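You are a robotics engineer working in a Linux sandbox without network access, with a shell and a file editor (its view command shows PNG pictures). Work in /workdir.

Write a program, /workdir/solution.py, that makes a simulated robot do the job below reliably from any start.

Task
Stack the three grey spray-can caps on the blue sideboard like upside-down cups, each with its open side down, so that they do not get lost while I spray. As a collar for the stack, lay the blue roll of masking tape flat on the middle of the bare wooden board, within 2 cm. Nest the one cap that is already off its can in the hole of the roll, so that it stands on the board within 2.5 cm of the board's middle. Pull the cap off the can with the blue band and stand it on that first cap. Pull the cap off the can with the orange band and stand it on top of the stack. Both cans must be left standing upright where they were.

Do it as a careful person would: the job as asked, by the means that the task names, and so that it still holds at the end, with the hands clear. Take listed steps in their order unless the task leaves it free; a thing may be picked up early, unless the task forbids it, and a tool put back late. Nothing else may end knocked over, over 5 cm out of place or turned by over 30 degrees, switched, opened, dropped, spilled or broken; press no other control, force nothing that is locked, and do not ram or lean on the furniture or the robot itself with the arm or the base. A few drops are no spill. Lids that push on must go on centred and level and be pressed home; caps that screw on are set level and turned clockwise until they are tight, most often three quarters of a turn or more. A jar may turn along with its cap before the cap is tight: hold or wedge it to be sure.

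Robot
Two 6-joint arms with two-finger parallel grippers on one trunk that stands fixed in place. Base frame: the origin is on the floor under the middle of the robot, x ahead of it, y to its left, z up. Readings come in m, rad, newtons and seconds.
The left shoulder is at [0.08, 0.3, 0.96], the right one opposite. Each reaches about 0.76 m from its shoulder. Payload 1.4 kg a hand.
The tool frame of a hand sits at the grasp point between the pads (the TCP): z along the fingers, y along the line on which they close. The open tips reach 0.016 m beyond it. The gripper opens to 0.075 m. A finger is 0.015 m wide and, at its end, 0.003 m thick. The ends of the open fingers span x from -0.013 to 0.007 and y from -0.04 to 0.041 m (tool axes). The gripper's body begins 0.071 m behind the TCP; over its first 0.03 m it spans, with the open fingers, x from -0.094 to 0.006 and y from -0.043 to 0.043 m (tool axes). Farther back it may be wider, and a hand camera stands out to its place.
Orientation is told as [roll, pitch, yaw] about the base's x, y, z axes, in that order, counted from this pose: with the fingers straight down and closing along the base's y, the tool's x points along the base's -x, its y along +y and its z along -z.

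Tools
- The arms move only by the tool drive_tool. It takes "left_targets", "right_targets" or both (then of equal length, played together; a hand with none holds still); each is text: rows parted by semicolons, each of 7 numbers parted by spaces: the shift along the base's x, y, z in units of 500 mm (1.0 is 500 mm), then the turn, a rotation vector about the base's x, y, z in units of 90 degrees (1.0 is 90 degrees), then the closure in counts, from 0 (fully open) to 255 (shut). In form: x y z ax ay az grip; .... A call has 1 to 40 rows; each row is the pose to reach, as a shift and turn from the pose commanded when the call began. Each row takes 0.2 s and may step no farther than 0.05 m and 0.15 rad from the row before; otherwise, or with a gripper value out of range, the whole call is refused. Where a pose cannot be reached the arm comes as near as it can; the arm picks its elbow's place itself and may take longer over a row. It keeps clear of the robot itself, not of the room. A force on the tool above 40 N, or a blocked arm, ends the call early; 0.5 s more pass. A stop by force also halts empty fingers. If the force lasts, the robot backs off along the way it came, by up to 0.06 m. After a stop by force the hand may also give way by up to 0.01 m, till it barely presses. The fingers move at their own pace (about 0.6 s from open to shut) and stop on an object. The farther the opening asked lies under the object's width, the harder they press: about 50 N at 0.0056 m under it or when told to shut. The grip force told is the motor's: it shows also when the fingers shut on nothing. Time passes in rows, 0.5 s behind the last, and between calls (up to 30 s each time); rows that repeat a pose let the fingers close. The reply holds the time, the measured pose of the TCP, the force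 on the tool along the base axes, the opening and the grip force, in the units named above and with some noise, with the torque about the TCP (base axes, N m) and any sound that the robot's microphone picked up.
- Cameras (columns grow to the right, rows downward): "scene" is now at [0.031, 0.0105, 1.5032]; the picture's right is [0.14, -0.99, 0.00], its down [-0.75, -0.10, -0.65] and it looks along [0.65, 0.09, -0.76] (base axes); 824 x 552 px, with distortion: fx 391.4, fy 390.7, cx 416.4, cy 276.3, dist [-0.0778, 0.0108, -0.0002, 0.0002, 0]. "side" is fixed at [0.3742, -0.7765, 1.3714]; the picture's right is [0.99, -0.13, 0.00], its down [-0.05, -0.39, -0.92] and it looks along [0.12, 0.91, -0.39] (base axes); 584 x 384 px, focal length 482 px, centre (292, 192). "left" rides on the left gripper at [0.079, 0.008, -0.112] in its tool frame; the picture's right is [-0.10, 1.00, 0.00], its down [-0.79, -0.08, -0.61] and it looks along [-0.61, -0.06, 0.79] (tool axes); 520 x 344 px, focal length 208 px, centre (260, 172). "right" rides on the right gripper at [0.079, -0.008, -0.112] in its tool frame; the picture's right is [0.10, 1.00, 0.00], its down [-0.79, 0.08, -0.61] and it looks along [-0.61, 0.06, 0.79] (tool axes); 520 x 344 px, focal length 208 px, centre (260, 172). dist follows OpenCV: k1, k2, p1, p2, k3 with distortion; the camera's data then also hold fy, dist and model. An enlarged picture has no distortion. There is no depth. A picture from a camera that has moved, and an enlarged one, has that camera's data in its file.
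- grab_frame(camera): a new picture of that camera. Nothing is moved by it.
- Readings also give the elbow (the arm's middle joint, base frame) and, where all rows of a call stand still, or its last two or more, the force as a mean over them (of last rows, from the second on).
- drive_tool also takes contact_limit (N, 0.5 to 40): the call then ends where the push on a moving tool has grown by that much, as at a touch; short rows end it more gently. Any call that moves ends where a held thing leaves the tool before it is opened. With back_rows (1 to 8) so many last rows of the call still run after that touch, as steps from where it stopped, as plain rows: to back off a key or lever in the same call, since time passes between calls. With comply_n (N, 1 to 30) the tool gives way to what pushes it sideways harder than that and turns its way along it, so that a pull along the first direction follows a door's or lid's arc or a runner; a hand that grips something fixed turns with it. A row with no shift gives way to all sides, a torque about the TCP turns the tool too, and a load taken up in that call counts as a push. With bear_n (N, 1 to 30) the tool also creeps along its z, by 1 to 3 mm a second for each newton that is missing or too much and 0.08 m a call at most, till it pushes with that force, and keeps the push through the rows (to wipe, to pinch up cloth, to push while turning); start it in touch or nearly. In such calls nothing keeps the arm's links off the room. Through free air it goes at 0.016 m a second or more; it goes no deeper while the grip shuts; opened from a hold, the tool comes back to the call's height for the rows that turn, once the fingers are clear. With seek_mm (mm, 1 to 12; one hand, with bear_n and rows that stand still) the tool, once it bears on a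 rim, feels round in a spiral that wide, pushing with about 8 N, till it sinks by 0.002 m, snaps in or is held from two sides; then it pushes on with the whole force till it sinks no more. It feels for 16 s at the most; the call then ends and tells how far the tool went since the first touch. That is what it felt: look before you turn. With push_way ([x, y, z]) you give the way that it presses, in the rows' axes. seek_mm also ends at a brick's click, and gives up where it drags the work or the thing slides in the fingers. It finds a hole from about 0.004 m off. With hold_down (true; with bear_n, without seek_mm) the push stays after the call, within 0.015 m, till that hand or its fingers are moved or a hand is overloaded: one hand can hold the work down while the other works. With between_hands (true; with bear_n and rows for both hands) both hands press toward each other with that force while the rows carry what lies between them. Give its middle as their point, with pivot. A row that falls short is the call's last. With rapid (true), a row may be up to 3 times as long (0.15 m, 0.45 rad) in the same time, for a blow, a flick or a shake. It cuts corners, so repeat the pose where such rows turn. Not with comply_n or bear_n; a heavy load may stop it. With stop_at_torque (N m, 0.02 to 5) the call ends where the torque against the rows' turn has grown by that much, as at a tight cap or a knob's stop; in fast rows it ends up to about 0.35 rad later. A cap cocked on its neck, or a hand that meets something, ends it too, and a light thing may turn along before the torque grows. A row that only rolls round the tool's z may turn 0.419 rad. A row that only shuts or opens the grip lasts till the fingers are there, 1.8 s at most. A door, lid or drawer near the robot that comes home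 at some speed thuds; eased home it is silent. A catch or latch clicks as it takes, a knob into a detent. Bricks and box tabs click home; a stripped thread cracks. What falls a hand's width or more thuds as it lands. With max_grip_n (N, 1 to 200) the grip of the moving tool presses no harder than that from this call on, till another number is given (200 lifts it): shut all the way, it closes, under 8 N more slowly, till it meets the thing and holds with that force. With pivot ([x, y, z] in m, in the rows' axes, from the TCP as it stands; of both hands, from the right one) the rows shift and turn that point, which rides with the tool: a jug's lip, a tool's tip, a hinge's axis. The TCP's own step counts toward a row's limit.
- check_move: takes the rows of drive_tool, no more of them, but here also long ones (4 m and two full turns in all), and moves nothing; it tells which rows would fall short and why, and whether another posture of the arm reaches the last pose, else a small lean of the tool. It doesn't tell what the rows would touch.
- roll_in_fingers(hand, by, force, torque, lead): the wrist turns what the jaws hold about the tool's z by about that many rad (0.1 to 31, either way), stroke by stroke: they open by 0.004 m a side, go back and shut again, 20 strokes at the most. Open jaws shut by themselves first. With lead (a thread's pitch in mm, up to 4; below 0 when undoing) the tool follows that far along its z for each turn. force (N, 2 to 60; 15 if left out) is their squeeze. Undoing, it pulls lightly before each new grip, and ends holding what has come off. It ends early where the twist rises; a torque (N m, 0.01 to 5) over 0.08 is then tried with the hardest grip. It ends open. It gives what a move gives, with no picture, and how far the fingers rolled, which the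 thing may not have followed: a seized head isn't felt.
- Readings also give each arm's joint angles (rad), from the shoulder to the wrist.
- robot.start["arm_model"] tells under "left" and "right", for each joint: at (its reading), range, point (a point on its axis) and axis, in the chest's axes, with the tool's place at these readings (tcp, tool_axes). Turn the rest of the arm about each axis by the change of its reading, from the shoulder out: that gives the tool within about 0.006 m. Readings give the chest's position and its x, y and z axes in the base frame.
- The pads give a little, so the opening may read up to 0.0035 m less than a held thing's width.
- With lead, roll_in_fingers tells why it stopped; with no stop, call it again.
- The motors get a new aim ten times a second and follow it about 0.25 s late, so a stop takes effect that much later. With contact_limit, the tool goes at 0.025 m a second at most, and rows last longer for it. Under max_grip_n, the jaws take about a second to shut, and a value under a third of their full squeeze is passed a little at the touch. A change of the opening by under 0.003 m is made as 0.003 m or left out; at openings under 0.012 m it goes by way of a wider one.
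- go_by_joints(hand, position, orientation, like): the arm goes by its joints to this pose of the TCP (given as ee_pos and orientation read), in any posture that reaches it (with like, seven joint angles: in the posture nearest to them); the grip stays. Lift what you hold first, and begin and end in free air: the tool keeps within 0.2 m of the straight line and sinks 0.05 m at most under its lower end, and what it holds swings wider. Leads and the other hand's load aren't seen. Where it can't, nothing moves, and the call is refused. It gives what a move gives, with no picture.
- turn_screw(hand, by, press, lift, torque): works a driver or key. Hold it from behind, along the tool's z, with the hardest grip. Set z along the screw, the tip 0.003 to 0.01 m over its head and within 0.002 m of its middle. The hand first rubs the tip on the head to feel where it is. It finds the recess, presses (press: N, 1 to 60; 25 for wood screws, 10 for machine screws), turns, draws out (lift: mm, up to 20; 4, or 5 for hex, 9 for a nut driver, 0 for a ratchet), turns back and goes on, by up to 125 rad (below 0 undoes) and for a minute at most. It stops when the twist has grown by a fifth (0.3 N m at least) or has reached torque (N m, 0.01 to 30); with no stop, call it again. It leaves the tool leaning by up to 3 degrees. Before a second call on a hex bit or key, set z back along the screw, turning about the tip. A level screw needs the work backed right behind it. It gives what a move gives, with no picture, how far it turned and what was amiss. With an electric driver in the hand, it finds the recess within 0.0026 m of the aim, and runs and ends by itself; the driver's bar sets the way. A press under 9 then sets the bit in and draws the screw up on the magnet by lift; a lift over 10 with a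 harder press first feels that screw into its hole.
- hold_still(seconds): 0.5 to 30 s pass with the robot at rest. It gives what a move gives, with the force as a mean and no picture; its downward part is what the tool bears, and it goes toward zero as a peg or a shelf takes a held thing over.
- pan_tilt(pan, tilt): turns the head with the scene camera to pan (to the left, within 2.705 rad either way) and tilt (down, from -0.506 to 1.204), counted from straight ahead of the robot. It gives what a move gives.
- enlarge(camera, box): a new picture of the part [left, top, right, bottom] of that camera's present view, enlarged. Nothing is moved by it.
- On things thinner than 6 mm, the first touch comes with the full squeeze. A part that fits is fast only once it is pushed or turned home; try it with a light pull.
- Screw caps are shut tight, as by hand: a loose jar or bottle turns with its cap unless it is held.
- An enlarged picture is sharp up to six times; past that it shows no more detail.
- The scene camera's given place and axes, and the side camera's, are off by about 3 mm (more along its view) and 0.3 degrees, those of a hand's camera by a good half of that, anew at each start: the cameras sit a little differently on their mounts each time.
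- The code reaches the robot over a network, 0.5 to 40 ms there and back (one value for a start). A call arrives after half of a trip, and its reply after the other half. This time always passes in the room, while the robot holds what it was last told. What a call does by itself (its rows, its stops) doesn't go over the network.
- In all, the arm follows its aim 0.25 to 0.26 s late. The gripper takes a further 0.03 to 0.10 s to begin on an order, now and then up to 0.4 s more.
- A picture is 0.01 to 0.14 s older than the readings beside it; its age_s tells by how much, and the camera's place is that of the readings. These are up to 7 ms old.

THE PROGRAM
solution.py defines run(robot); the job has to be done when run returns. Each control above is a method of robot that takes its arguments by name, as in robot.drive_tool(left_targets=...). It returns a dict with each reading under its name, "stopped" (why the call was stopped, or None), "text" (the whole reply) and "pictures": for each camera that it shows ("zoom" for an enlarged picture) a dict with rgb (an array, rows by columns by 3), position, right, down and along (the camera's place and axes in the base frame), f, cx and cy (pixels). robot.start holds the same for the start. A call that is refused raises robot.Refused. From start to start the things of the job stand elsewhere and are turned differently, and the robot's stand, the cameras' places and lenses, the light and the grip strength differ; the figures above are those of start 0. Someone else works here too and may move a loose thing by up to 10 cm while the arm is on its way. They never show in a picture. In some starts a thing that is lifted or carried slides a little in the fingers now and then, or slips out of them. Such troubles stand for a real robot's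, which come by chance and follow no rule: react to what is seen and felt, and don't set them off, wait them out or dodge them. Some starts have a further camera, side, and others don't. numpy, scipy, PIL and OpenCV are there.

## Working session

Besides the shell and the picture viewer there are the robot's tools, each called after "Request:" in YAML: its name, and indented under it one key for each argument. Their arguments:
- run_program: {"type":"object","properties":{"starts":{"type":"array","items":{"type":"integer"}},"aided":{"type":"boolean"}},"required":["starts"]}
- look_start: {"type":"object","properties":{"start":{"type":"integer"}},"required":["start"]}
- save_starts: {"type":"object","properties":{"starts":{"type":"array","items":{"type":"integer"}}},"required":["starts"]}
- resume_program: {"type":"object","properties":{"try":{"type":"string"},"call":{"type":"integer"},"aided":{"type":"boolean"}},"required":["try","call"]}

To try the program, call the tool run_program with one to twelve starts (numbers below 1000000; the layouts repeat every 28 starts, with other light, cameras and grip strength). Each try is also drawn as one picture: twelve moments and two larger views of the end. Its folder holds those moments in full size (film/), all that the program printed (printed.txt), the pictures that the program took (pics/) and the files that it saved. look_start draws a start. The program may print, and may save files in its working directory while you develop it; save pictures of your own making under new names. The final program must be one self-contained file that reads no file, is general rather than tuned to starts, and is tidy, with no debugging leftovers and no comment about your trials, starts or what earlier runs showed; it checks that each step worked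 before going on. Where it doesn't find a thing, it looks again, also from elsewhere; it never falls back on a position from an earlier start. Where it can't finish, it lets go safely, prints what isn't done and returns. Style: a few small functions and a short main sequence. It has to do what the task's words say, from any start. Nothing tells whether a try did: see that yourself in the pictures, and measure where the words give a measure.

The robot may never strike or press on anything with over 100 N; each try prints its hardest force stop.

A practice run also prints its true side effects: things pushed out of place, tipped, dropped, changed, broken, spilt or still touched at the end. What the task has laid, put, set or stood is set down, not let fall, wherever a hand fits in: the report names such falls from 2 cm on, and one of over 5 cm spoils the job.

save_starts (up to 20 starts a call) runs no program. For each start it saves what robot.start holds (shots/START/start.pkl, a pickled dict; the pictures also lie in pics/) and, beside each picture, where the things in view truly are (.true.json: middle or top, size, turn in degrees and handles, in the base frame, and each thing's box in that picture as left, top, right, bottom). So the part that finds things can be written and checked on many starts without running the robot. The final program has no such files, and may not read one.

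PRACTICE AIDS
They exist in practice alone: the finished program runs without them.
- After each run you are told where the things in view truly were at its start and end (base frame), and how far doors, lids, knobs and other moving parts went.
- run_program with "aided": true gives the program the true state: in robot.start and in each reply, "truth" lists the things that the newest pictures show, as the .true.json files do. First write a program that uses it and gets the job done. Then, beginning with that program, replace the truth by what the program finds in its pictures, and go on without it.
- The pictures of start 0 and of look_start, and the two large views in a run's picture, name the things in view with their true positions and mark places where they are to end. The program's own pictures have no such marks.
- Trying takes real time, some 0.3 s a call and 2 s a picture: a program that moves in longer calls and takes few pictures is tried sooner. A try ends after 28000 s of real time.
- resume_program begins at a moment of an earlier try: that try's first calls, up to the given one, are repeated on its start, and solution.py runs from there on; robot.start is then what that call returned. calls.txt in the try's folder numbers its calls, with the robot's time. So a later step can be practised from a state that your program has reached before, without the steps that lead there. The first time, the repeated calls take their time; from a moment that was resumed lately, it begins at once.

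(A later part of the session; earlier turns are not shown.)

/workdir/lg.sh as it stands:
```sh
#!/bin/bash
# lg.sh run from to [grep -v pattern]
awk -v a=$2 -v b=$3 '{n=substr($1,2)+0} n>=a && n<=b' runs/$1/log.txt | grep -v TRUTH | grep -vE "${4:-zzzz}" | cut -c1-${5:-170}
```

Request:
run_program:
  starts: [5,10,15,26,27,14]
  aided: true

```text
start 5: the program ran to its end; ended at 1031 s after 831 calls; force stops 0; side effects: none; picture: runs/033_start5/film.png
truly, at the start (base frame, m): masking tape middle [0.445, 0.148, 0.812], turned 115.0 degrees; bare sample board middle [0.731, -0.073, 0.809], turned 101.0 degrees; lid middle [0.503, -0.03, 0.826], turned 90.0 degrees; spray can middle [0.472, 0.29, 0.889], turned 139.0 degrees; lid middle [0.472, 0.29, 0.973], turned 139.0 degrees; spray can middle [0.527, -0.163, 0.889], turned -160.0 degrees; lid middle [0.527, -0.163, 0.973], turned -160.0 degrees; hand vacuum middle [0.57, -0.521, 0.876], turned 100.0 degrees; dial middle [0.513, 0.45, 0.848], turned to 0.0 degrees (shut 0.0, open 355.0); top sideboard drawer middle [0.524, -0.15, 0.63], slid to 0.0 (shut 0.0, open 0.308); kitchen scale middle [0.703, 0.4, 0.809], turned 90.0 degrees
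truly, at the end (base frame, m): masking tape middle [0.736, -0.075, 0.83], turned 56.0 degrees; bare sample board middle [0.731, -0.073, 0.809], turned 101.0 degrees; lid middle [0.734, -0.076, 0.844], turned 76.0 degrees; spray can middle [0.469, 0.293, 0.889], turned 139.0 degrees; lid middle [0.735, -0.074, 0.895], turned 30.0 degrees; spray can middle [0.527, -0.164, 0.889], turned -179.0 degrees; lid middle [0.739, -0.072, 0.947], turned 98.0 degrees; hand vacuum power button middle [0.556, -0.442, 0.952], slid to -0.0 (shut 0.0, open 0.002); dial middle [0.513, 0.45, 0.848], turned to 0.0 degrees (shut 0.0, open 355.0); kitchen timer middle [0.513, 0.45, 0.817], turned 90.0 degrees; hand vacuum middle [0.57, -0.521, 0.876], turned 100.0 degrees
truly, parts that move: dial turns from 0 (shut) to 355 (open) degrees: 0 at the start, 0 to 0 on the way, 0 at the end; top sideboard drawer slides from 0 (shut) to 308 (open) mm: 0 at the start, 0 to 0 on the way, 0 at the end; hand vacuum power button slides from 0 (shut) to 2 (open) mm: -0 at the start, -0 to -0 on the way, -0 at the end; kitchen scale tare button slides from 0 (shut) to 2 (open) mm: -0 at the start, -0 to -0 on the way, -0 at the end
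#112 Setback: the right arm did not get there.
#481 Setback: it found no way there; nothing moved.
#534 Setback: the left arm did not get there.
#569 Setback: the can has slid in the fingers.
#681 Setback: the right arm did not get there.
#830 The caps are stacked in the roll and both cans are in their places.

start 10: the program ran to its end; ended at 963 s after 769 calls; force stops 0; side effects: none; picture: runs/033_start10/film.png
truly, at the start (base frame, m): masking tape middle [0.475, 0.014, 0.812], turned -90.0 degrees; bare sample board middle [0.699, -0.035, 0.809], turned 73.0 degrees; lid middle [0.46, -0.093, 0.826], turned 90.0 degrees; spray can middle [0.417, 0.182, 0.889], turned 137.0 degrees; lid middle [0.417, 0.182, 0.973], turned 137.0 degrees; spray can middle [0.412, -0.185, 0.889], turned 65.0 degrees; lid middle [0.412, -0.185, 0.973], turned 65.0 degrees; dial middle [0.47, 0.387, 0.848], turned to 0.0 degrees (shut 0.0, open 355.0); kitchen timer middle [0.47, 0.387, 0.817], turned 90.0 degrees; kitchen scale middle [0.66, 0.337, 0.809], turned 90.0 degrees; top sideboard drawer middle [0.524, -0.25, 0.63], slid to 0.0 (shut 0.0, open 0.308); hand vacuum middle [0.57, -0.621, 0.876], turned 100.0 degrees; kitchen scale tare button middle [0.746, 0.392, 0.819], slid to -0.0 (shut 0.0, open 0.002)
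truly, at the end (base frame, m): masking tape middle [0.705, -0.026, 0.83], turned -82.0 degrees; bare sample board middle [0.699, -0.035, 0.809], turned 72.0 degrees; lid middle [0.705, -0.025, 0.844], turned 86.0 degrees; spray can middle [0.419, 0.186, 0.889], turned 138.0 degrees; lid middle [0.706, -0.022, 0.895], turned 51.0 degrees; spray can middle [0.41, -0.184, 0.889], turned 62.0 degrees; lid middle [0.708, -0.021, 0.947], turned -18.0 degrees; dial middle [0.47, 0.387, 0.848], turned to 0.0 degrees (shut 0.0, open 355.0); hand vacuum power button middle [0.556, -0.542, 0.952], slid to -0.0 (shut 0.0, open 0.002); kitchen timer middle [0.47, 0.387, 0.817], turned 90.0 degrees; hand vacuum middle [0.57, -0.621, 0.876], turned 100.0 degrees
truly, parts that move: dial turns from 0 (shut) to 355 (open) degrees: 0 at the start, 0 to 0 on the way, 0 at the end; top sideboard drawer slides from 0 (shut) to 308 (open) mm: 0 at the start, 0 to 0 on the way, 0 at the end; kitchen scale tare button slides from 0 (shut) to 2 (open) mm: -0 at the start, -0 to -0 on the way, -0 at the end; hand vacuum power button slides from 0 (shut) to 2 (open) mm: -0 at the start, -0 to -0 on the way, -0 at the end; left sideboard door turns from 0 (shut) to 108 (open) degrees: 0 at the start, 0 to 0 on the way, 0 at the end
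#506 Setback: the left hand found nothing to stand its load on.
#769 The caps are stacked in the roll and both cans are in their places.

start 15: the program ran to its end; ended at 1050 s after 898 calls; force stops 0; side effects: none; picture: runs/033_start15/film.png
truly, at the start (base frame, m): masking tape middle [0.48, 0.057, 0.812], turned 62.0 degrees; bare sample board middle [0.687, 0.102, 0.809], turned -92.0 degrees; lid middle [0.46, -0.065, 0.826], turned 90.0 degrees; spray can middle [0.481, 0.187, 0.889], turned 16.0 degrees; lid middle [0.481, 0.187, 0.973], turned 16.0 degrees; spray can middle [0.607, -0.122, 0.889], turned 89.0 degrees; lid middle [0.607, -0.122, 0.973], turned 89.0 degrees; dial middle [0.47, 0.415, 0.848], turned to 0.0 degrees (shut 0.0, open 355.0); kitchen timer middle [0.47, 0.415, 0.817], turned 90.0 degrees; hand vacuum power button middle [0.556, -0.442, 0.952], slid to -0.0 (shut 0.0, open 0.002); hand vacuum middle [0.57, -0.521, 0.876], turned 100.0 degrees; kitchen scale middle [0.66, 0.365, 0.809], turned 90.0 degrees; top sideboard drawer middle [0.524, -0.15, 0.63], slid to 0.0 (shut 0.0, open 0.308)
truly, at the end (base frame, m): masking tape middle [0.692, 0.101, 0.83], turned -49.0 degrees; bare sample board middle [0.688, 0.102, 0.809], turned -92.0 degrees; lid middle [0.69, 0.1, 0.844], turned 128.0 degrees; spray can middle [0.472, 0.179, 0.889], turned 38.0 degrees; lid middle [0.69, 0.099, 0.895], turned 145.0 degrees; spray can middle [0.605, -0.125, 0.889], turned 88.0 degrees; lid middle [0.692, 0.1, 0.947], turned -119.0 degrees; dial middle [0.47, 0.415, 0.848], turned to 0.0 degrees (shut 0.0, open 355.0); hand vacuum power button middle [0.556, -0.442, 0.952], slid to -0.0 (shut 0.0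, open 0.002); kitchen timer middle [0.47, 0.415, 0.817], turned 90.0 degrees; hand vacuum middle [0.57, -0.521, 0.876], turned 100.0 degrees; kitchen scale middle [0.66, 0.365, 0.809], turned 90.0 degrees
truly, parts that move: dial turns from 0 (shut) to 355 (open) degrees: 0 at the start, 0 to 0 on the way, 0 at the end; hand vacuum power button slides from 0 (shut) to 2 (open) mm: -0 at the start, -0 to -0 on the way, -0 at the end; top sideboard drawer slides from 0 (shut) to 308 (open) mm: 0 at the start, 0 to 0 on the way, 0 at the end; kitchen scale tare button slides from 0 (shut) to 2 (open) mm: -0 at the start, -0 to -0 on the way, -0 at the end
#57 STOP stopped in row 5 (left hand): the held thing left the tool; the commanded pose is now the measured one
#57 Setback: stopped in row 5 (left hand): the held thing left the tool; the commanded pose is now the measured on
#85 STOP stopped in row 8 (left hand): the held thing left the tool; the commanded pose is now the measured one
#85 Setback: stopped in row 8 (left hand): the held thing left the tool; the commanded pose is now the measured on
#224 STOP stopped in row 2 (right hand): the arm was blocked; the commanded pose is now the measured one
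#224 Setback: stopped in row 2 (right hand): the arm was blocked; the commanded pose is now the measured one.
#370 Setback: the right hand found nothing to stand its load on.
#430 Setback: the right hand found nothing to stand its load on.
#490 Setback: the right hand found nothing to stand its load on.
#547 Setback: the right arm did not get there.
#576 Setback: the can has slid in the fingers.
#898 The caps are stacked in the roll and both cans are in their places.

start 26: the program ran to its end; ended at 684 s after 522 calls; force stops 0; side effects: none; picture: runs/033_start26/film.png
truly, at the start (base frame, m): masking tape middle [0.45, -0.02, 0.812], turned 143.0 degrees; bare sample board middle [0.655, -0.143, 0.809], turned -54.0 degrees; lid middle [0.46, -0.172, 0.826], turned 90.0 degrees; spray can middle [0.423, 0.132, 0.889], turned 28.0 degrees; lid middle [0.423, 0.132, 0.973], turned 28.0 degrees; spray can middle [0.437, -0.309, 0.889], turned -158.0 degrees; lid middle [0.437, -0.309, 0.973], turned -158.0 degrees; dial middle [0.47, 0.308, 0.848], turned to 0.0 degrees (shut 0.0, open 355.0); kitchen timer middle [0.47, 0.308, 0.817], turned 90.0 degrees; kitchen scale middle [0.66, 0.258, 0.809], turned 90.0 degrees; top sideboard drawer middle [0.524, -0.2, 0.63], slid to 0.0 (shut 0.0, open 0.308); kitchen scale tare button middle [0.746, 0.313, 0.819], slid to -0.0 (shut 0.0, open 0.002); hand vacuum power button middle [0.556, -0.492, 0.952], slid to -0.0 (shut 0.0, open 0.002); hand vacuum middle [0.57, -0.571, 0.876], turned 100.0 degrees
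truly, at the end (base frame, m): masking tape middle [0.658, -0.143, 0.83], turned 104.0 degrees; bare sample board middle [0.655, -0.143, 0.809], turned -54.0 degrees; lid middle [0.66, -0.142, 0.844], turned 87.0 degrees; spray can middle [0.424, 0.13, 0.889], turned 27.0 degrees; lid middle [0.658, -0.143, 0.895], turned -147.0 degrees; spray can middle [0.435, -0.31, 0.889], turned -159.0 degrees; lid middle [0.659, -0.14, 0.947], turned -56.0 degrees; hand vacuum power button middle [0.556, -0.492, 0.952], slid to -0.0 (shut 0.0, open 0.002); dial middle [0.47, 0.308, 0.848], turned to 0.0 degrees (shut 0.0, open 355.0); kitchen timer middle [0.47, 0.308, 0.817], turned 90.0 degrees; hand vacuum middle [0.57, -0.571, 0.876], turned 100.0 degrees
truly, parts that move: dial turns from 0 (shut) to 355 (open) degrees: 0 at the start, 0 to 0 on the way, 0 at the end; top sideboard drawer slides from 0 (shut) to 308 (open) mm: 0 at the start, 0 to 0 on the way, 0 at the end; kitchen scale tare button slides from 0 (shut) to 2 (open) mm: -0 at the start, -0 to -0 on the way, -0 at the end; hand vacuum power button slides from 0 (shut) to 2 (open) mm: -0 at the start, -0 to -0 on the way, -0 at the end
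#304 STOP stopped in row 2 (left hand): the arm was blocked; the commanded pose is now the measured one
#304 Setback: stopped in row 2 (left hand): the arm was blocked; the commanded pose is now the measured one.
#341 STOP stopped in row 2 (left hand): the arm was blocked; the commanded pose is now the measured one
#341 Setback: stopped in row 2 (left hand): the arm was blocked; the commanded pose is now the measured one.
#522 The caps are stacked in the roll and both cans are in their places.

start 27: the program ran to its end; ended at 486 s after 349 calls; force stops 0; side effects: spray paint tipped; spray paint was pushed out of place; picture: runs/033_start27/film.png
truly, at the start (base frame, m): masking tape middle [0.463, 0.137, 0.812], turned -87.0 degrees; bare sample board middle [0.655, 0.207, 0.809], turned -38.0 degrees; lid middle [0.46, 0.028, 0.826], turned 90.0 degrees; spray can middle [0.471, 0.296, 0.889], turned -149.0 degrees; lid middle [0.471, 0.296, 0.973], turned -149.0 degrees; spray can middle [0.551, -0.117, 0.889], turned -68.0 degrees; lid middle [0.551, -0.117, 0.973], turned -68.0 degrees; hand vacuum power button middle [0.556, -0.442, 0.952], slid to -0.0 (shut 0.0, open 0.002); hand vacuum middle [0.57, -0.521, 0.876], turned 100.0 degrees; dial middle [0.47, 0.508, 0.848], turned to 0.0 degrees (shut 0.0, open 355.0); kitchen timer middle [0.47, 0.508, 0.817], turned 90.0 degrees; top sideboard drawer middle [0.524, -0.15, 0.63], slid to 0.0 (shut 0.0, open 0.308); kitchen scale middle [0.66, 0.458, 0.809], turned 90.0 degrees
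truly, at the end (base frame, m): masking tape middle [0.661, 0.207, 0.83], turned -52.0 degrees; bare sample board middle [0.655, 0.207, 0.809], turned -38.0 degrees; lid middle [0.66, 0.208, 0.844], turned 125.0 degrees; spray can middle [0.5, 0.203, 0.833], turned -161.0 degrees; lid middle [0.469, 0.007, 0.826], turned -94.0 degrees; spray can middle [0.551, -0.117, 0.889], turned -68.0 degrees; lid middle [0.551, -0.117, 0.973], turned -68.0 degrees; hand vacuum power button middle [0.556, -0.442, 0.952], slid to -0.0 (shut 0.0, open 0.002); dial middle [0.47, 0.508, 0.848], turned to 0.0 degrees (shut 0.0, open 355.0); kitchen timer middle [0.47, 0.508, 0.817], turned 90.0 degrees; hand vacuum middle [0.57, -0.521, 0.876], turned 100.0 degrees; kitchen scale middle [0.66, 0.458, 0.809], turned 90.0 degrees
truly, parts that move: hand vacuum power button slides from 0 (shut) to 2 (open) mm: -0 at the start, -0 to -0 on the way, -0 at the end; dial turns from 0 (shut) to 355 (open) degrees: 0 at the start, 0 to 0 on the way, 0 at the end; top sideboard drawer slides from 0 (shut) to 308 (open) mm: 0 at the start, 0 to 0 on the way, 0 at the end; kitchen scale tare button slides from 0 (shut) to 2 (open) mm: -0 at the start, -0 to -0 on the way, -0 at the end; left sideboard door turns from 0 (shut) to 108 (open) degrees: 0 at the start, 0 to 0 on the way, 0 at the end
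#158 STOP stopped in row 2 (right hand): the arm was blocked; the commanded pose is now the measured one
#158 Setback: stopped in row 2 (right hand): the arm was blocked; the commanded pose is now the measured one.
#188 STOP stopped in row 2 (right hand): the arm was blocked; the commanded pose is now the measured one
#188 Setback: stopped in row 2 (right hand): the arm was blocked; the commanded pose is now the measured one.
#281 STOP stopped in row 1 (right hand): the arm was blocked; the commanded pose is now the measured one
#281 Setback: stopped in row 1 (right hand): the arm was blocked; the commanded pose is now the measured one.
#293 Setback: the left arm did not get there.
#321 Setback: the can with the blue band was not found.
#328 Setback: the can with the blue band was not found.
#335 Setback: the can with the blue band was not found.
#342 Setback: the can with the blue band was not found.
#349 Setback: the can with the blue band was not found.
#349 The job is not done: the can with the blue band still has its cap.

start 14: the program ran to its end; ended at 663 s after 521 calls; force stops 0; side effects: none; picture: runs/033_start14/film.png
truly, at the start (base frame, m): masking tape middle [0.45, 0.189, 0.812], turned -93.0 degrees; bare sample board middle [0.646, 0.048, 0.809], turned -88.0 degrees; lid middle [0.46, 0.046, 0.826], turned 90.0 degrees; spray can middle [0.511, 0.325, 0.889], turned -45.0 degrees; lid middle [0.511, 0.325, 0.973], turned -45.0 degrees; spray can middle [0.498, -0.071, 0.889], turned 170.0 degrees; lid middle [0.498, -0.071, 0.973], turned 170.0 degrees; hand vacuum power button middle [0.556, -0.392, 0.952], slid to -0.0 (shut 0.0, open 0.002); hand vacuum middle [0.57, -0.471, 0.876], turned 100.0 degrees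; dial middle [0.47, 0.526, 0.848], turned to 0.0 degrees (shut 0.0, open 355.0); kitchen timer middle [0.47, 0.526, 0.817], turned 90.0 degrees; top sideboard drawer middle [0.524, -0.1, 0.63], slid to 0.0 (shut 0.0, open 0.308); kitchen scale middle [0.66, 0.476, 0.809], turned 90.0 degrees
truly, at the end (base frame, m): masking tape middle [0.649, 0.041, 0.83], turned -109.0 degrees; bare sample board middle [0.646, 0.048, 0.809], turned -88.0 degrees; lid middle [0.649, 0.041, 0.844], turned 99.0 degrees; spray can middle [0.51, 0.315, 0.889], turned -129.0 degrees; lid middle [0.649, 0.043, 0.895], turned 25.0 degrees; spray can middle [0.498, -0.069, 0.889], turned 171.0 degrees; lid middle [0.651, 0.043, 0.947], turned -35.0 degrees; hand vacuum power button middle [0.556, -0.392, 0.952], slid to -0.0 (shut 0.0, open 0.002); dial middle [0.47, 0.526, 0.848], turned to 0.0 degrees (shut 0.0, open 355.0); kitchen timer middle [0.47, 0.526, 0.817], turned 90.0 degrees; hand vacuum middle [0.57, -0.471, 0.876], turned 100.0 degrees; kitchen scale middle [0.66, 0.476, 0.809], turned 90.0 degrees
truly, parts that move: hand vacuum power button slides from 0 (shut) to 2 (open) mm: -0 at the start, -0 to -0 on the way, -0 at the end; dial turns from 0 (shut) to 355 (open) degrees: 0 at the start, 0 to 0 on the way, 0 at the end; top sideboard drawer slides from 0 (shut) to 308 (open) mm: 0 at the start, 0 to 0 on the way, 0 at the end; kitchen scale tare button slides from 0 (shut) to 2 (open) mm: -0 at the start, -0 to -0 on the way, -0 at the end
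#218 STOP stopped in row 1 (right hand): the arm was blocked; the commanded pose is now the measured one
#219 Setback: the cap does not come off.
#521 The caps are stacked in the roll and both cans are in their places.
```

```bash
cd /workdir; ./lg.sh 033_start27 148 295 "fit .* scene|    d |fit (CAN_TOP|held)" 200 | cut -c1-200 | head -150
```

```text
#149 204s   settle r [0.45  0.255 0.915] yt [55. 84.] calls 3 miss [0.3 1.4 0.4] lead [-1. -2. -7.] slack 79
#153 208s   settle r [0.473 0.288 0.91 ] yt [55. 84.] calls 3 miss [0.5 0.8 1. ] lead [-0.  2. -5.] slack 50
#154 209s     T ('spray ', [0.472, 0.296, 0.889], 0) ('lid', [0.472, 0.296, 0.973], 0)
#154 209s   grip r (0, 200) -> 0.0649 50.2
#154 209s > carry_can right blue
#156 211s     T ('spray ', [0.47, 0.293, 0.89], 1) ('lid', [0.471, 0.294, 0.973], 1)
#157 212s     T ('spray ', [0.47, 0.292, 0.89], 2) ('lid', [0.471, 0.294, 0.974], 2)
#158 213s     T ('spray ', [0.468, 0.293, 0.89], 2) ('lid', [0.47, 0.295, 0.974], 2)
#158 213s STOP stopped in row 2 (right hand): the arm was blocked; the commanded pose is now the measured one
#158 213s Setback: stopped in row 2 (right hand): the arm was blocked; the commanded pose is now the measured one.
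#158 213s > stand_can right
#159 214s     T ('lid', [0.469, 0.295, 0.974], 2)
#161 216s     T ('spray ', [0.468, 0.293, 0.89], 1) ('lid', [0.469, 0.295, 0.974], 1)
#162 216s   down r calls 4 miss [ 0.7 -0.2 -0.3] lead [-1.  0. -3.] F [-0.5, -0.7, -0.8]
#162 216s > let_go right
#163 217s     T ('spray ', [0.467, 0.291, 0.889], 0) ('lid', [0.467, 0.291, 0.973], 0)
#163 217s   grip r (0.075,) -> 0.0751 0.0
#164 220s > park left
#164 220s > park right
#164 220s   route r [ 0.3  -0.42  1.08] [-27.  60.] n 34 cost 0.2 0.2 0.0 cpu 1.6
#172 230s SURVEY board [0.6592 0.2014] tape [0.6652 0.2008 0.818 ] stack [array([0.664 , 0.2018, 0.818 ])] loose [] {'orange': (array([ 0.5531, -0.12  ]), True), 'blue': (array([0.4708, 0.2851]), True
#172 230s > uncap blue
#172 230s > plan_pull left
#172 230s > plan_pull right
#172 230s > shut_on right
#172 230s   route r [0.428 0.224 0.93 ] [55. 84.] n 34 cost 0.0 0.0 0.0 cpu 1.6
#174 250s   corr r [ 5. -1.  1.] [ 0.  0. -0.]
#180 256s   settle r [0.448 0.252 0.915] yt [55. 84.] calls 6 miss [-1.   0.1  0.9] lead [-1. -2.  1.] slack 77
#183 258s   settle r [0.471 0.285 0.91 ] yt [55. 84.] calls 2 miss [-0.3 -1.2 -0.5] lead [ -2.   0. -13.] slack 57
#184 260s     T ('spray ', [0.468, 0.291, 0.889], 0) ('lid', [0.468, 0.291, 0.973], 0)
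#184 260s   grip r (0, 200) -> 0.0649 50.2
#184 260s > carry_can right blue
#186 261s     T ('spray ', [0.466, 0.288, 0.89], 1) ('lid', [0.467, 0.29, 0.973], 1)
#187 262s     T ('spray ', [0.465, 0.288, 0.89], 1) ('lid', [0.466, 0.289, 0.974], 1)
#188 264s     T ('spray ', [0.465, 0.288, 0.89], 2) ('lid', [0.467, 0.29, 0.974], 2)
#188 264s STOP stopped in row 2 (right hand): the arm was blocked; the commanded pose is now the measured one
#188 264s Setback: stopped in row 2 (right hand): the arm was blocked; the commanded pose is now the measured one.
#188 264s > stand_can right
#191 266s   down r calls 3 miss [-0.1  0.1 -0.2] lead [ 0. -0. -3.] F [-0.6, -1.2, -2.7]
#191 266s > let_go right
#192 267s     T ('spray ', [0.463, 0.286, 0.889], 0) ('lid', [0.463, 0.286, 0.973], 0)
#192 267s   grip r (0.075,) -> 0.0751 0.0
#193 270s > park left
#193 270s > park right
#193 270s   route r [ 0.3  -0.42  1.08] [-27.  60.] n 34 cost 0.0 0.0 0.0 cpu 1.6
#201 280s SURVEY board [0.6544 0.198 ] tape [0.6603 0.1974 0.818 ] stack [array([0.6588, 0.1982, 0.818 ])] loose [] {'orange': (array([ 0.5488, -0.1224]), True), 'blue': (array([0.462 , 0.2757]), True
#201 280s > uncap blue
#201 280s > plan_pull left
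#201 280s > plan_pull right
#201 280s > shut_on right
#201 280s   route r [0.449 0.202 0.93 ] [80. 84.] n 35 cost 0.0 0.0 0.0 cpu 1.8
#203 302s   corr r [ 4.  2. -4.] [-0.  0.  0.]
#205 304s   settle r [0.455 0.236 0.915] yt [80. 84.] calls 2 miss [0.2 0.8 0.2] lead [ -1.   1. -11.] slack 76
#208 306s   settle r [0.455 0.236 0.915] yt [80. 84.] calls 2 miss [-0.1  0.3 -1.2] lead [ -2.  -1. -14.] slack 78
#211 308s   settle r [0.462 0.276 0.91 ] yt [80. 84.] calls 2 miss [-0.3  0.5 -0.5] lead [ -1.   0. -13.] slack 44
#212 309s     T ('spray ', [0.464, 0.285, 0.889], 0) ('lid', [0.464, 0.285, 0.973], 0)
#212 309s   grip r (0, 200) -> 0.0653 49.4
#212 309s > carry_can right blue
#214 311s     T ('spray ', [0.463, 0.283, 0.89], 2) ('lid', [0.465, 0.285, 0.974], 2)
#215 312s     T ('spray ', [0.462, 0.283, 0.891], 3) ('lid', [0.466, 0.285, 0.974], 3)
#216 313s     T ('spray ', [0.463, 0.285, 0.896], 2) ('lid', [0.466, 0.286, 0.98], 2)
#217 314s     T ('spray ', [0.462, 0.287, 0.901], 1) ('lid', [0.464, 0.287, 0.985], 1)
#218 315s     T ('spray ', [0.462, 0.287, 0.904], 1) ('lid', [0.463, 0.286, 0.987], 1)
#218 315s   route r [0.462 0.04  0.935] [80. 84.] n 12 cost 0.3 0.3 0.0 cpu 1.7
#219 322s     T ('spray ', [0.465, 0.06, 0.928], 4) ('lid', [0.467, 0.054, 1.011], 4)
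#220 323s     T ('spray ', [0.463, 0.054, 0.925], 4) ('lid', [0.465, 0.049, 1.008], 4)
#221 323s     T ('spray ', [0.464, 0.054, 0.925], 3) ('lid', [0.465, 0.049, 1.008], 3)
#222 324s     T ('spray ', [0.465, 0.053, 0.922], 3) ('lid', [0.464, 0.049, 1.006], 3)
#223 325s     T ('spray ', [0.466, 0.053, 0.921], 3) ('lid', [0.465, 0.049, 1.005], 3)
#224 326s     T ('spray ', [0.466, 0.053, 0.922], 3) ('lid', [0.466, 0.049, 1.005], 3)
#225 326s     T ('spray ', [0.466, 0.053, 0.916], 2) ('lid', [0.466, 0.05, 1.0], 2)
#226 327s     T ('spray ', [0.466, 0.052, 0.914], 2) ('lid', [0.466, 0.05, 0.997], 2)
#227 328s     T ('spray ', [0.466, 0.052, 0.91], 2) ('lid', [0.467, 0.05, 0.994], 2)
#228 329s     T ('spray ', [0.467, 0.053, 0.907], 1) ('lid', [0.467, 0.05, 0.991], 1)
#229 329s     T ('spray ', [0.467, 0.053, 0.904], 1) ('lid', [0.467, 0.051, 0.988], 1)
#230 330s     T ('spray ', [0.468, 0.053, 0.905], 1) ('lid', [0.468, 0.051, 0.988], 1)
#231 331s     T ('spray ', [0.466, 0.052, 0.898], 1) ('lid', [0.467, 0.05, 0.981], 1)
#232 332s     T ('spray ', [0.465, 0.052, 0.896], 1) ('lid', [0.466, 0.05, 0.979], 1)
#233 332s     T ('spray ', [0.465, 0.052, 0.89], 1) ('lid', [0.467, 0.051, 0.974], 1)
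#234 333s     T ('spray ', [0.467, 0.053, 0.89], 1)
#235 334s     T ('spray ', [0.468, 0.053, 0.89], 1)
#236 334s     T ('spray ', [0.468, 0.053, 0.89], 2) ('lid', [0.467, 0.051, 0.974], 2)
#240 337s   down r calls 21 miss [ 1.1  0.4 -2.2] lead [-1.  0. -2.] F [-0.3, 0.6, 1.6]
#240 337s > shut_on left
#240 337s   route l [0.465 0.114 0.998] [-90.  54.] n 28 cost 0.0 0.1 0.1 cpu 1.4
#242 345s   corr l [-6. -0.  7.] [ 0.  0. -0.]
#250 351s   settle l [0.465 0.079 0.986] yt [-90.  54.] calls 8 miss [-0.2 -0.3  0.7] lead [-4. -1.  2.] slack 58
#258 357s   settle l [0.465 0.044 0.983] yt [-90.  54.] calls 7 miss [ 0.7 -0.1  0.9] lead [-1. -0.  6.] slack 65
#260 360s     T ('spray ', [0.467, 0.054, 0.89], 2) ('lid', [0.466, 0.052, 0.974], 2)
#260 360s   grip l (0, 200) -> 0.0646 49.4
#260 360s > pull_apart right left
#261 360s     T ('spray ', [0.466, 0.056, 0.891], 2) ('lid', [0.465, 0.053, 0.974], 2)
#262 361s     T ('spray ', [0.466, 0.056, 0.892], 2) ('lid', [0.465, 0.053, 0.975], 2)
#263 362s     T ('spray ', [0.466, 0.057, 0.892], 2) ('lid', [0.465, 0.053, 0.976], 2)
#264 363s     T ('spray ', [0.467, 0.057, 0.892], 2) ('lid', [0.466, 0.053, 0.976], 2)
#265 363s     T ('spray ', [0.468, 0.056, 0.893], 2) ('lid', [0.467, 0.053, 0.976], 2)
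#266 364s     T ('spray ', [0.469, 0.056, 0.893], 2)
#270 369s     T ('spray ', [0.467, 0.057, 0.892], 5) ('lid', [0.46, 0.038, 1.051], 8)
#270 369s SOUND heard: pop
#271 370s     T ('spray ', [0.469, 0.055, 0.89], 2) ('lid', [0.466, 0.052, 1.057], 1)
#272 370s   route l [0.465 0.171 1.06 ] [-18.  54.] n 15 cost 0.3 0.3 0.0 cpu 1.4
#273 375s     T ('lid', [0.47, 0.171, 1.046], 2)
#273 375s > carry_can right blue
#274 376s     T ('spray ', [0.464, 0.052, 0.891], 2) ('lid', [0.471, 0.172, 1.045], 2)
#275 377s     T ('spray ', [0.465, 0.052, 0.895], 2)
#276 378s     T ('spray ', [0.469, 0.054, 0.905], 1)
#276 378s   route r [0.472 0.288 0.935] [65. 84.] n 18 cost 0.3 21.3 21.3 cpu 1.6
#277 387s     T ('spray ', [0.496, 0.26, 0.915], 7) ('lid', [0.482, 0.242, 1.047], 13)
#277 387s SHORT right hand out of reach, approached as far as the arm can: row 33 (row 33: the arm would meet the other arm; short by 0.003 m and 0.017 rad)
#278 387s     T ('spray ', [0.497, 0.266, 0.916], 6) ('lid', [0.483, 0.246, 1.047], 14)
#278 387s SHORT right hand out of reach, approached as far as the arm can: row 1 (row 1: the arm would meet the other arm; short by 0.009 m and 0.035 rad)
#279 388s     T ('spray ', [0.493, 0.294, 0.919], 3) ('lid', [0.484, 0.264, 1.049], 16)
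#280 389s     T ('spray ', [0.488, 0.296, 0.917], 2) ('lid', [0.482, 0.265, 1.048], 16)
#281 391s     T ('spray ', [0.475, 0.291, 0.891], 4) ('lid', [0.476, 0.27, 1.044], 18)
#281 391s STOP stopped in row 1 (right hand): the arm was blocked; the commanded pose is now the measured one
#281 391s Setback: stopped in row 1 (right hand): the arm was blocked; the commanded pose is now the measured one.
#281 391s > stand_can right
#282 391s     T ('spray ', [0.474, 0.291, 0.891], 4) ('lid', [0.476, 0.264, 1.043], 16)
#283 392s     T ('spray ', [0.474, 0.292, 0.891], 4)
#286 394s     T ('spray ', [0.474, 0.293, 0.891], 4)
#287 395s     T ('spray ', [0.474, 0.293, 0.891], 3)
#287 395s   down r calls 6 miss [-0.5  0.9  1.8] lead [ 0. -1. -9.] F [0.9, 0.9, -0.3]
#287 395s > let_go right
#288 396s     T ('spray ', [0.471, 0.289, 0.889], 0) ('lid', [0.476, 0.263, 1.043], 16)
#288 396s   grip r (0.075,) -> 0.0751 0.0
#289 399s     T ('spray ', [0.468, 0.283, 0.889], 0) ('lid', [0.477, 0.263, 1.043], 16)
#289 399s > park right
#289 399s   route r [ 0.3  -0.42  1.08] [-27.  60.] n 35 cost 0.3 0.3 0.0 cpu 1.6
#291 410s     T ('lid', [0.477, 0.262, 1.075], 16)
#291 410s > put_aside left
#291 410s   route l [0.461 0.005 0.872] [-62.  54.] n 19 cost 0.0 0.0 0.0 cpu 1.8
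#292 423s     T ('spray ', [0.5, 0.203, 0.833], 90) ('lid', [0.479, 0.098, 0.859], 14)
#293 423s Setback: the left arm did not get there.
#293 423s > park right
#294 425s     T ('lid', [0.476, 0.099, 0.88], 14)
#294 425s > put_aside left
#294 425s   route l [0.459 0.004 0.872] [-37.  54.] n 7 cost 0.0 0.0 0.0 cpu 1.8
#295 435s     T ('lid', [0.464, 0.015, 0.861], 4)
```

View /workdir/runs/033_start27/film.png

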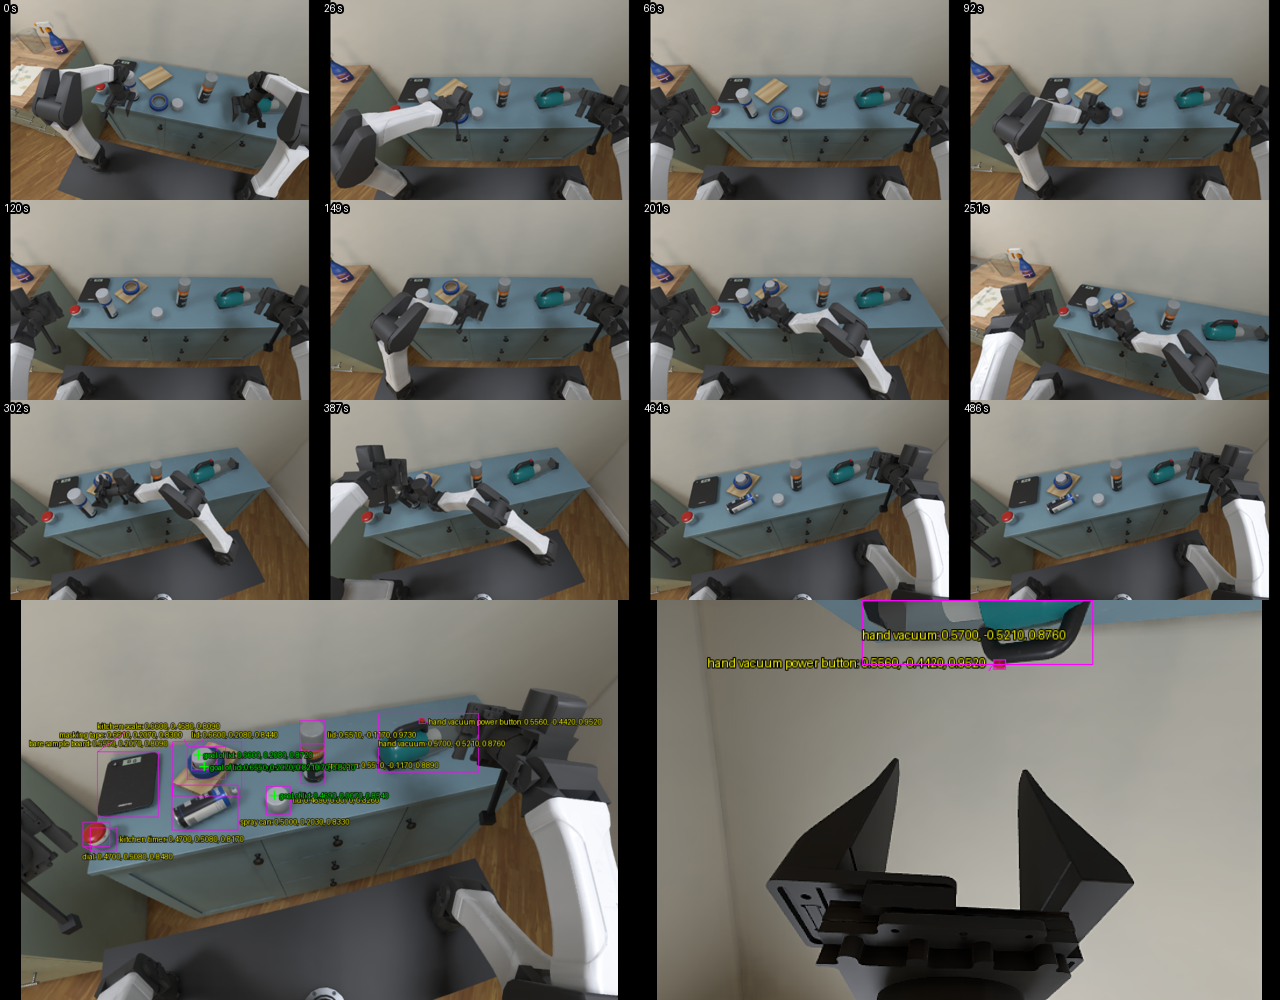

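```bash
cd /workdir && X="fit .* scene|    d |corr|> park|plan_pull"; ./lg.sh 033_start5 96 113 "$X" 170; echo ......; ./lg.sh 033_start5 452 490 "$X" 170; echo ......; ./lg.sh 033_start5 526 570 "$X" 170
```

```text
#102 144s SURVEY board [ 0.73   -0.0733] tape [0.4434 0.1484 0.8   ] stack [] loose [array([ 0.5014, -0.03  ,  0.8   ])] {'orange': (array([ 0.4972, -0.2549]), True), 'bl
#102 144s > lay_tape
#102 144s > shut_on right
#102 144s   route r [0.469 0.106 0.878] [49. 60.] n 30 cost 0.0 0.0 0.0 cpu 1.7
#104 159s   fit TAPE hand [0.4411 0.152  0.8002] d [-2.3  3.6  0.2] tilt 0.4 q 1.00
#106 161s   settle r [0.479 0.118 0.849] yt [49. 60.] calls 2 miss [ 0.1  0.  -1.4] lead [-1.  4. -1.] slack 117
#107 161s   fit TAPE hand [0.4434 0.1489 0.8014] d [0.  0.5 1.4] tilt 0.3 q 0.90
#112 165s Setback: the right arm did not get there.
#112 165s > let_go right
#113 166s   grip r (0.042,) -> 0.042 0.0
......
#457 576s   settle r [ 0.445 -0.005  0.983] yt [85. 76.] calls 6 miss [-1.  0.  1.] lead [ 3.  1. -2.] slack 48
#458 576s   fit CAN_TOP hand [ 0.4459 -0.0053  0.7972] d [ 0.4 -3.6 -2.8] tilt 0.0 q 0.80
#461 578s   settle r [ 0.445 -0.005  0.983] yt [85. 76.] calls 3 miss [ 0.6  0.3 -1.3] lead [ 0. -2.  1.] slack 48
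#462 578s   fit CAN_TOP hand [0.4458 0.0008 0.8025] d [0.3 2.5 2.5] tilt 0.0 q 0.76
#463 580s     T ('lid', [0.444, -0.001, 0.973], 1)
#463 580s   grip r (0, 200) -> 0.0648 51.6
#463 580s > pull_apart left right
#466 582s     T ('lid', [0.445, -0.002, 0.973], 1)
#473 589s     T ('spray ', [0.449, -0.005, 0.89], 2) ('lid', [0.447, -0.005, 0.974], 1)
#474 591s     T ('spray ', [0.444, -0.008, 0.892], 6) ('lid', [0.442, 0.003, 1.042], 8)
#474 591s SOUND heard: pop
#475 592s     T ('spray ', [0.444, -0.006, 0.891], 2) ('lid', [0.444, -0.005, 1.038], 2)
#476 592s   fit held hand [ 0.4447 -0.0037  1.0122] d [ 0.7 -1.1 -2.5] tilt 3.1 q 0.90
#476 592s   route r [ 0.446 -0.132  1.06 ] [24. 76.] n 14 cost 0.1 0.1 0.0 cpu 2.0
#477 598s     T ('spray ', [0.444, -0.006, 0.89], 2) ('lid', [0.455, -0.129, 1.052], 3)
#477 598s > carry_can left orange
#478 599s     T ('spray ', [0.436, -0.002, 0.892], 5)
#479 600s     T ('spray ', [0.437, -0.001, 0.894], 5)
#480 601s     T ('spray ', [0.447, -0.005, 0.907], 2) ('lid', [0.455, -0.129, 1.051], 3)
#480 601s   route l [ 0.496 -0.254  0.936] [-52.  84.] n 17 cost 0.3 28.6 28.6 cpu 1.8
#481 608s     T ('spray ', [0.482, -0.169, 0.914], 13) ('lid', [0.465, -0.159, 1.048], 6)
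#481 608s SHORT left hand out of reach, approached as far as the arm can: row 26 (row 26: the arm would meet the other arm; short by 0.01 m and 0.017 rad)
#481 608s Setback: it found no way there; nothing moved.
#481 608s > stand_can left
#482 609s     T ('spray ', [0.483, -0.17, 0.914], 14) ('lid', [0.465, -0.16, 1.048], 6)
#485 611s     T ('spray ', [0.48, -0.17, 0.911], 13) ('lid', [0.463, -0.16, 1.045], 6)
#486 612s     T ('spray ', [0.48, -0.17, 0.91], 13) ('lid', [0.463, -0.159, 1.045], 6)
#487 613s     T ('lid', [0.463, -0.159, 1.044], 6)
#488 613s     T ('spray ', [0.48, -0.171, 0.909], 14)
#489 614s     T ('spray ', [0.481, -0.171, 0.908], 14)
......
#530 676s SURVEY board [ 0.7295 -0.074 ] tape [ 0.7345 -0.0759  0.818 ] stack [array([ 0.7333, -0.0747,  0.818 ]), array([ 0.7333, -0.0747,  0.8692])] loose [array([0.446
#530 676s > move_can orange
#530 676s > shut_on left
#530 676s   route l [ 0.444 -0.13   0.93 ] [-48.  84.] n 29 cost 0.0 0.0 0.0 cpu 1.7
#532 690s   fit BARE_TOP hand [ 0.5126 -0.203   0.8152] d [ 18.4 -17.1  15.2] tilt 0.0 q 0.79
#534 692s Setback: the left arm did not get there.
#534 692s > let_go left
#535 693s   grip l (0.075,) -> 0.075 0.0
#536 696s   route l [0.3  0.42 1.08] [27. 60.] n 30 cost 0.0 0.0 0.0 cpu 1.8
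#545 706s SURVEY board [ 0.731  -0.0727] tape [ 0.7359 -0.0747  0.818 ] stack [array([ 0.7349, -0.0734,  0.818 ]), array([ 0.7349, -0.0734,  0.8692])] loose [array([0.447
#545 706s > move_can orange
#545 706s > shut_on left
#545 706s   route l [ 0.436 -0.16   0.93 ] [-23.  84.] n 29 cost 0.0 0.0 0.0 cpu 1.8
#547 718s   fit BARE_TOP hand [ 0.5005 -0.1863  0.8068] d [-4.8  2.1  6.8] tilt 0.0 q 0.93
#552 723s   settle l [ 0.468 -0.173  0.915] yt [-23.  84.] calls 5 miss [ 0.   0.6 -0.7] lead [1. 1. 6.] slack 76
#553 723s   fit BARE_TOP hand [ 0.5038 -0.1888  0.8023] d [-1.5 -0.4  2.3] tilt 0.0 q 0.91
#559 727s   settle l [ 0.468 -0.173  0.915] yt [-23.  84.] calls 6 miss [ 0.1 -0.3  0.8] lead [-0. -1. -5.] slack 76
#560 727s   fit BARE_TOP hand [ 0.5047 -0.1887  0.7987] d [-0.6 -0.3 -1.3] tilt 0.0 q 0.91
#563 730s   settle l [ 0.505 -0.188  0.91 ] yt [-23.  84.] calls 3 miss [ 0.9 -0.1  0.4] lead [ 2. -0. -4.] slack 84
#564 731s     T ('spray ', [0.494, -0.185, 0.889], 0)
#564 731s   grip l (0, 200) -> 0.0649 52.3
#564 731s > carry_can left orange
#565 732s     T ('spray ', [0.494, -0.184, 0.89], 2)
#566 733s     T ('spray ', [0.491, -0.182, 0.891], 3)
#567 734s     T ('spray ', [0.492, -0.182, 0.891], 4)
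#568 735s     T ('spray ', [0.492, -0.182, 0.893], 3)
#569 736s     T ('spray ', [0.493, -0.188, 0.892], 5)
#569 736s Setback: the can has slid in the fingers.
#569 736s > stand_can left
#570 737s     T ('spray ', [0.494, -0.185, 0.894], 13)
```

```bash
cd /workdir && X="fit .* scene|    d |corr|> park|plan_pull"; ./lg.sh 033_start10 440 512 "$X" 150 | awk 'NR<14 || NR%3==0' | head -50; echo ......; ./lg.sh 033_start15 50 90 "$X" 170
```

```text
#440 590s   fit held hand [ 0.4163 -0.1224  1.0052] d [-0.1 -0.9 -1. ] tilt 1.6 q 0.84
#440 590s   route r [ 0.417 -0.252  1.06 ] [ 8. 76.] n 14 cost 0.2 0.2 0.0 cpu 3.3
#441 597s     T ('lid', [0.413, -0.251, 1.054], 1)
#441 597s > carry_can left orange
#442 598s     T ('spray ', [0.405, -0.114, 0.89], 2) ('lid', [0.413, -0.251, 1.053], 1)
#443 599s     T ('spray ', [0.405, -0.113, 0.892], 3)
#444 600s     T ('spray ', [0.408, -0.116, 0.903], 1)
#445 600s     T ('spray ', [0.409, -0.117, 0.909], 1)
#445 600s   route l [ 0.445 -0.31   0.935] [-58.  84.] n 13 cost 0.2 13.2 13.2 cpu 2.8
#446 608s     T ('spray ', [0.459, -0.286, 0.929], 8) ('lid', [0.418, -0.298, 1.06], 8)
#446 608s SHORT left hand out of reach, approached as far as the arm can: row 20 (row 20: the arm would meet the other arm; short by 0.005 m and 0.017
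#447 608s SHORT left hand out of reach, approached as far as the arm can: row 1 (row 1: the arm would meet the other arm; short by 0.01 m and 0.052 ra
#448 609s SHORT left hand out of reach, approached as far as the arm can: row 1 (row 1: the arm would meet the other arm; short by 0.012 m and 0.052 r
#450 611s SHORT left hand out of reach, approached as far as the arm can: row 1 (row 1: the arm would meet the other arm; short by 0.012 m and 0.052 r
#453 613s SHORT left hand out of reach, approached as far as the arm can: row 1 (row 1: the arm would meet the other arm; short by 0.012 m and 0.052 r
#455 614s SHORT left hand out of reach, approached as far as the arm can: row 1 (row 1: the arm would meet the other arm; short by 0.012 m and 0.052 r
#458 616s SHORT left hand out of reach, approached as far as the arm can: row 1 (row 1: the arm would meet the other arm; short by 0.012 m and 0.052 r
#461 619s SHORT left hand out of reach, approached as far as the arm can: row 1 (row 1: the arm would meet the other arm; short by 0.012 m and 0.052 r
#464 621s SHORT left hand out of reach, approached as far as the arm can: row 1 (row 1: the arm would meet the other arm; short by 0.012 m and 0.052 r
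#467 623s SHORT left hand out of reach, approached as far as the arm can: row 1 (row 1: the arm would meet the other arm; short by 0.012 m and 0.052 r
#470 625s SHORT left hand out of reach, approached as far as the arm can: row 1 (row 1: the arm would meet the other arm; short by 0.012 m and 0.052 r
#472 627s SHORT left hand out of reach, approached as far as the arm can: row 1 (row 1: the arm would meet the other arm; short by 0.012 m and 0.052 r
#475 629s SHORT left hand out of reach, approached as far as the arm can: row 1 (row 1: the arm would meet the other arm; short by 0.012 m and 0.052 r
#478 631s SHORT left hand out of reach, approached as far as the arm can: row 1 (row 1: the arm would meet the other arm; short by 0.012 m and 0.052 r
#480 632s SHORT left hand out of reach, approached as far as the arm can: row 1 (row 1: the arm would meet the other arm; short by 0.011 m and 0.052 r
#483 635s SHORT left hand out of reach, approached as far as the arm can: row 1 (row 1: the arm would meet the other arm; short by 0.012 m and 0.052 r
#486 637s SHORT left hand out of reach, approached as far as the arm can: row 1 (row 1: the arm would meet the other arm; short by 0.011 m and 0.052 r
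#489 639s SHORT left hand out of reach, approached as far as the arm can: row 1 (row 1: the arm would meet the other arm; short by 0.012 m and 0.052 r
#492 641s SHORT left hand out of reach, approached as far as the arm can: row 1 (row 1: the arm would meet the other arm; short by 0.012 m and 0.052 r
#495 644s SHORT left hand out of reach, approached as far as the arm can: row 1 (row 1: the arm would meet the other arm; short by 0.011 m and 0.052 r
#498 646s     T ('lid', [0.418, -0.3, 1.061], 8)
#500 647s SHORT left hand out of reach, approached as far as the arm can: row 1 (row 1: the arm would meet the other arm; short by 0.012 m and 0.052 r
#503 649s SHORT left hand out of reach, approached as far as the arm can: row 1 (row 1: the arm would meet the other arm; short by 0.01 m and 0.052 ra
#506 652s SHORT left hand out of reach, approached as far as the arm can: row 1 (row 1: the arm would meet the other arm; short by 0.012 m and 0.052 r
#507 652s SHORT left hand out of reach, approached as far as the arm can: row 1 (row 1: the arm would meet the other arm; short by 0.005 m and 0.0 rad
#510 654s SHORT left hand out of reach, approached as far as the arm can: row 1 (row 1: the arm would meet the other arm; short by 0.006 m and 0.0 rad
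......
#50 93s   settle l [0.44  0.024 0.823] yt [-51.  50.] calls 5 miss [-0.5  0.1 -0.8] lead [ 3. -1.  6.] slack 89
#51 93s   fit TAPE hand [0.4766 0.0543 0.8004] d [0.  0.4 0.4] tilt 0.4 q 0.99
#52 94s     T ('maskin', [0.481, 0.053, 0.813], 0)
#52 94s   grip l (0, 30) -> 0.0176 29.1
#53 94s   fit TAPE hand [0.4775 0.0497 0.8001] d [ 1.  -4.2  0.1] tilt 0.4 q 0.97
#54 96s     T ('maskin', [0.475, 0.057, 0.837], 1)
#55 96s     T ('maskin', [0.481, 0.053, 0.846], 0)
#56 96s   fit TAPE hand [0.4779 0.0495 0.8347] d [0.2 0.1 0.2] tilt 0.0 q 0.96
#56 96s   route l [0.637 0.067 0.881] [-18.  50.] n 13 cost 0.1 0.4 0.4 cpu 1.9
#57 100s     T ('maskin', [0.509, 0.05, 0.812], 0)
#57 100s STOP stopped in row 5 (left hand): the held thing left the tool; the commanded pose is now the measured one
#57 100s Setback: stopped in row 5 (left hand): the held thing left the tool; the commanded pose is now the measured one.
#57 100s > let_go left
#58 101s   grip l (0.042,) -> 0.0419 0.0
#59 104s   route l [0.3  0.42 1.08] [27. 60.] n 25 cost 0.0 0.0 0.0 cpu 2.0
#68 113s SURVEY board [0.6836 0.0977] tape [0.5068 0.0455 0.8   ] stack [] loose [array([ 0.4581, -0.0689,  0.8   ])] {'orange': (array([ 0.6046, -0.1248]), True), 'blue'
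#68 113s > lay_tape
#68 113s > shut_on left
#68 113s   route l [0.46  0.031 0.878] [-55.  50.] n 26 cost 0.0 0.0 0.0 cpu 1.8
#70 128s   fit TAPE hand [0.5043 0.0429 0.8024] d [-2.6 -2.6  2.4] tilt 1.9 q 1.00
#73 131s   settle l [0.468 0.018 0.849] yt [-55.  50.] calls 3 miss [ 0.4  0.2 -0.5] lead [-0.  1. -6.] slack 105
#74 131s   fit TAPE hand [0.5081 0.0471 0.8   ] d [ 1.3  1.5 -0. ] tilt 0.1 q 1.00
#75 132s   settle l [0.468 0.018 0.849] yt [-55.  50.] calls 1 miss [-0.7 -0.5 -0.5] lead [ 1.  1. -4.] slack 105
#76 132s   fit TAPE hand [0.5071 0.0462 0.8   ] d [ 0.3  0.7 -0. ] tilt 0.0 q 1.00
#78 134s   settle l [0.468 0.018 0.823] yt [-55.  50.] calls 2 miss [ 0.4 -0.2  1. ] lead [-0.  3. -7.] slack 103
#79 134s   fit TAPE hand [0.5067 0.0456 0.7994] d [-0.1  0.1 -0.6] tilt 0.4 q 0.99
#80 135s     T ('maskin', [0.509, 0.047, 0.813], 0)
#80 135s   grip l (0, 30) -> 0.0189 27.8
#81 135s   fit TAPE hand [0.5061 0.0434 0.8004] d [-0.8 -2.2  0.4] tilt 0.2 q 0.97
#82 137s     T ('maskin', [0.499, 0.053, 0.825], 3)
#83 138s     T ('maskin', [0.509, 0.048, 0.844], 0)
#84 138s   fit TAPE hand [0.5073 0.0442 0.8341] d [ 0.1 -0.3  0.1] tilt 0.2 q 0.96
#84 138s   route l [0.637 0.069 0.881] [-23.  50.] n 14 cost 0.0 2.1 2.1 cpu 1.9
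#85 142s     T ('maskin', [0.562, 0.07, 0.814], 1)
#85 142s STOP stopped in row 8 (left hand): the held thing left the tool; the commanded pose is now the measured one
#85 142s Setback: stopped in row 8 (left hand): the held thing left the tool; the commanded pose is now the measured one.
#85 142s > let_go left
#86 143s     T ('maskin', [0.561, 0.07, 0.812], 0)
#86 143s   grip l (0.042,) -> 0.0418 0.1
#87 146s   route l [0.3  0.42 1.08] [27. 60.] n 26 cost 0.0 0.0 0.0 cpu 1.6
```

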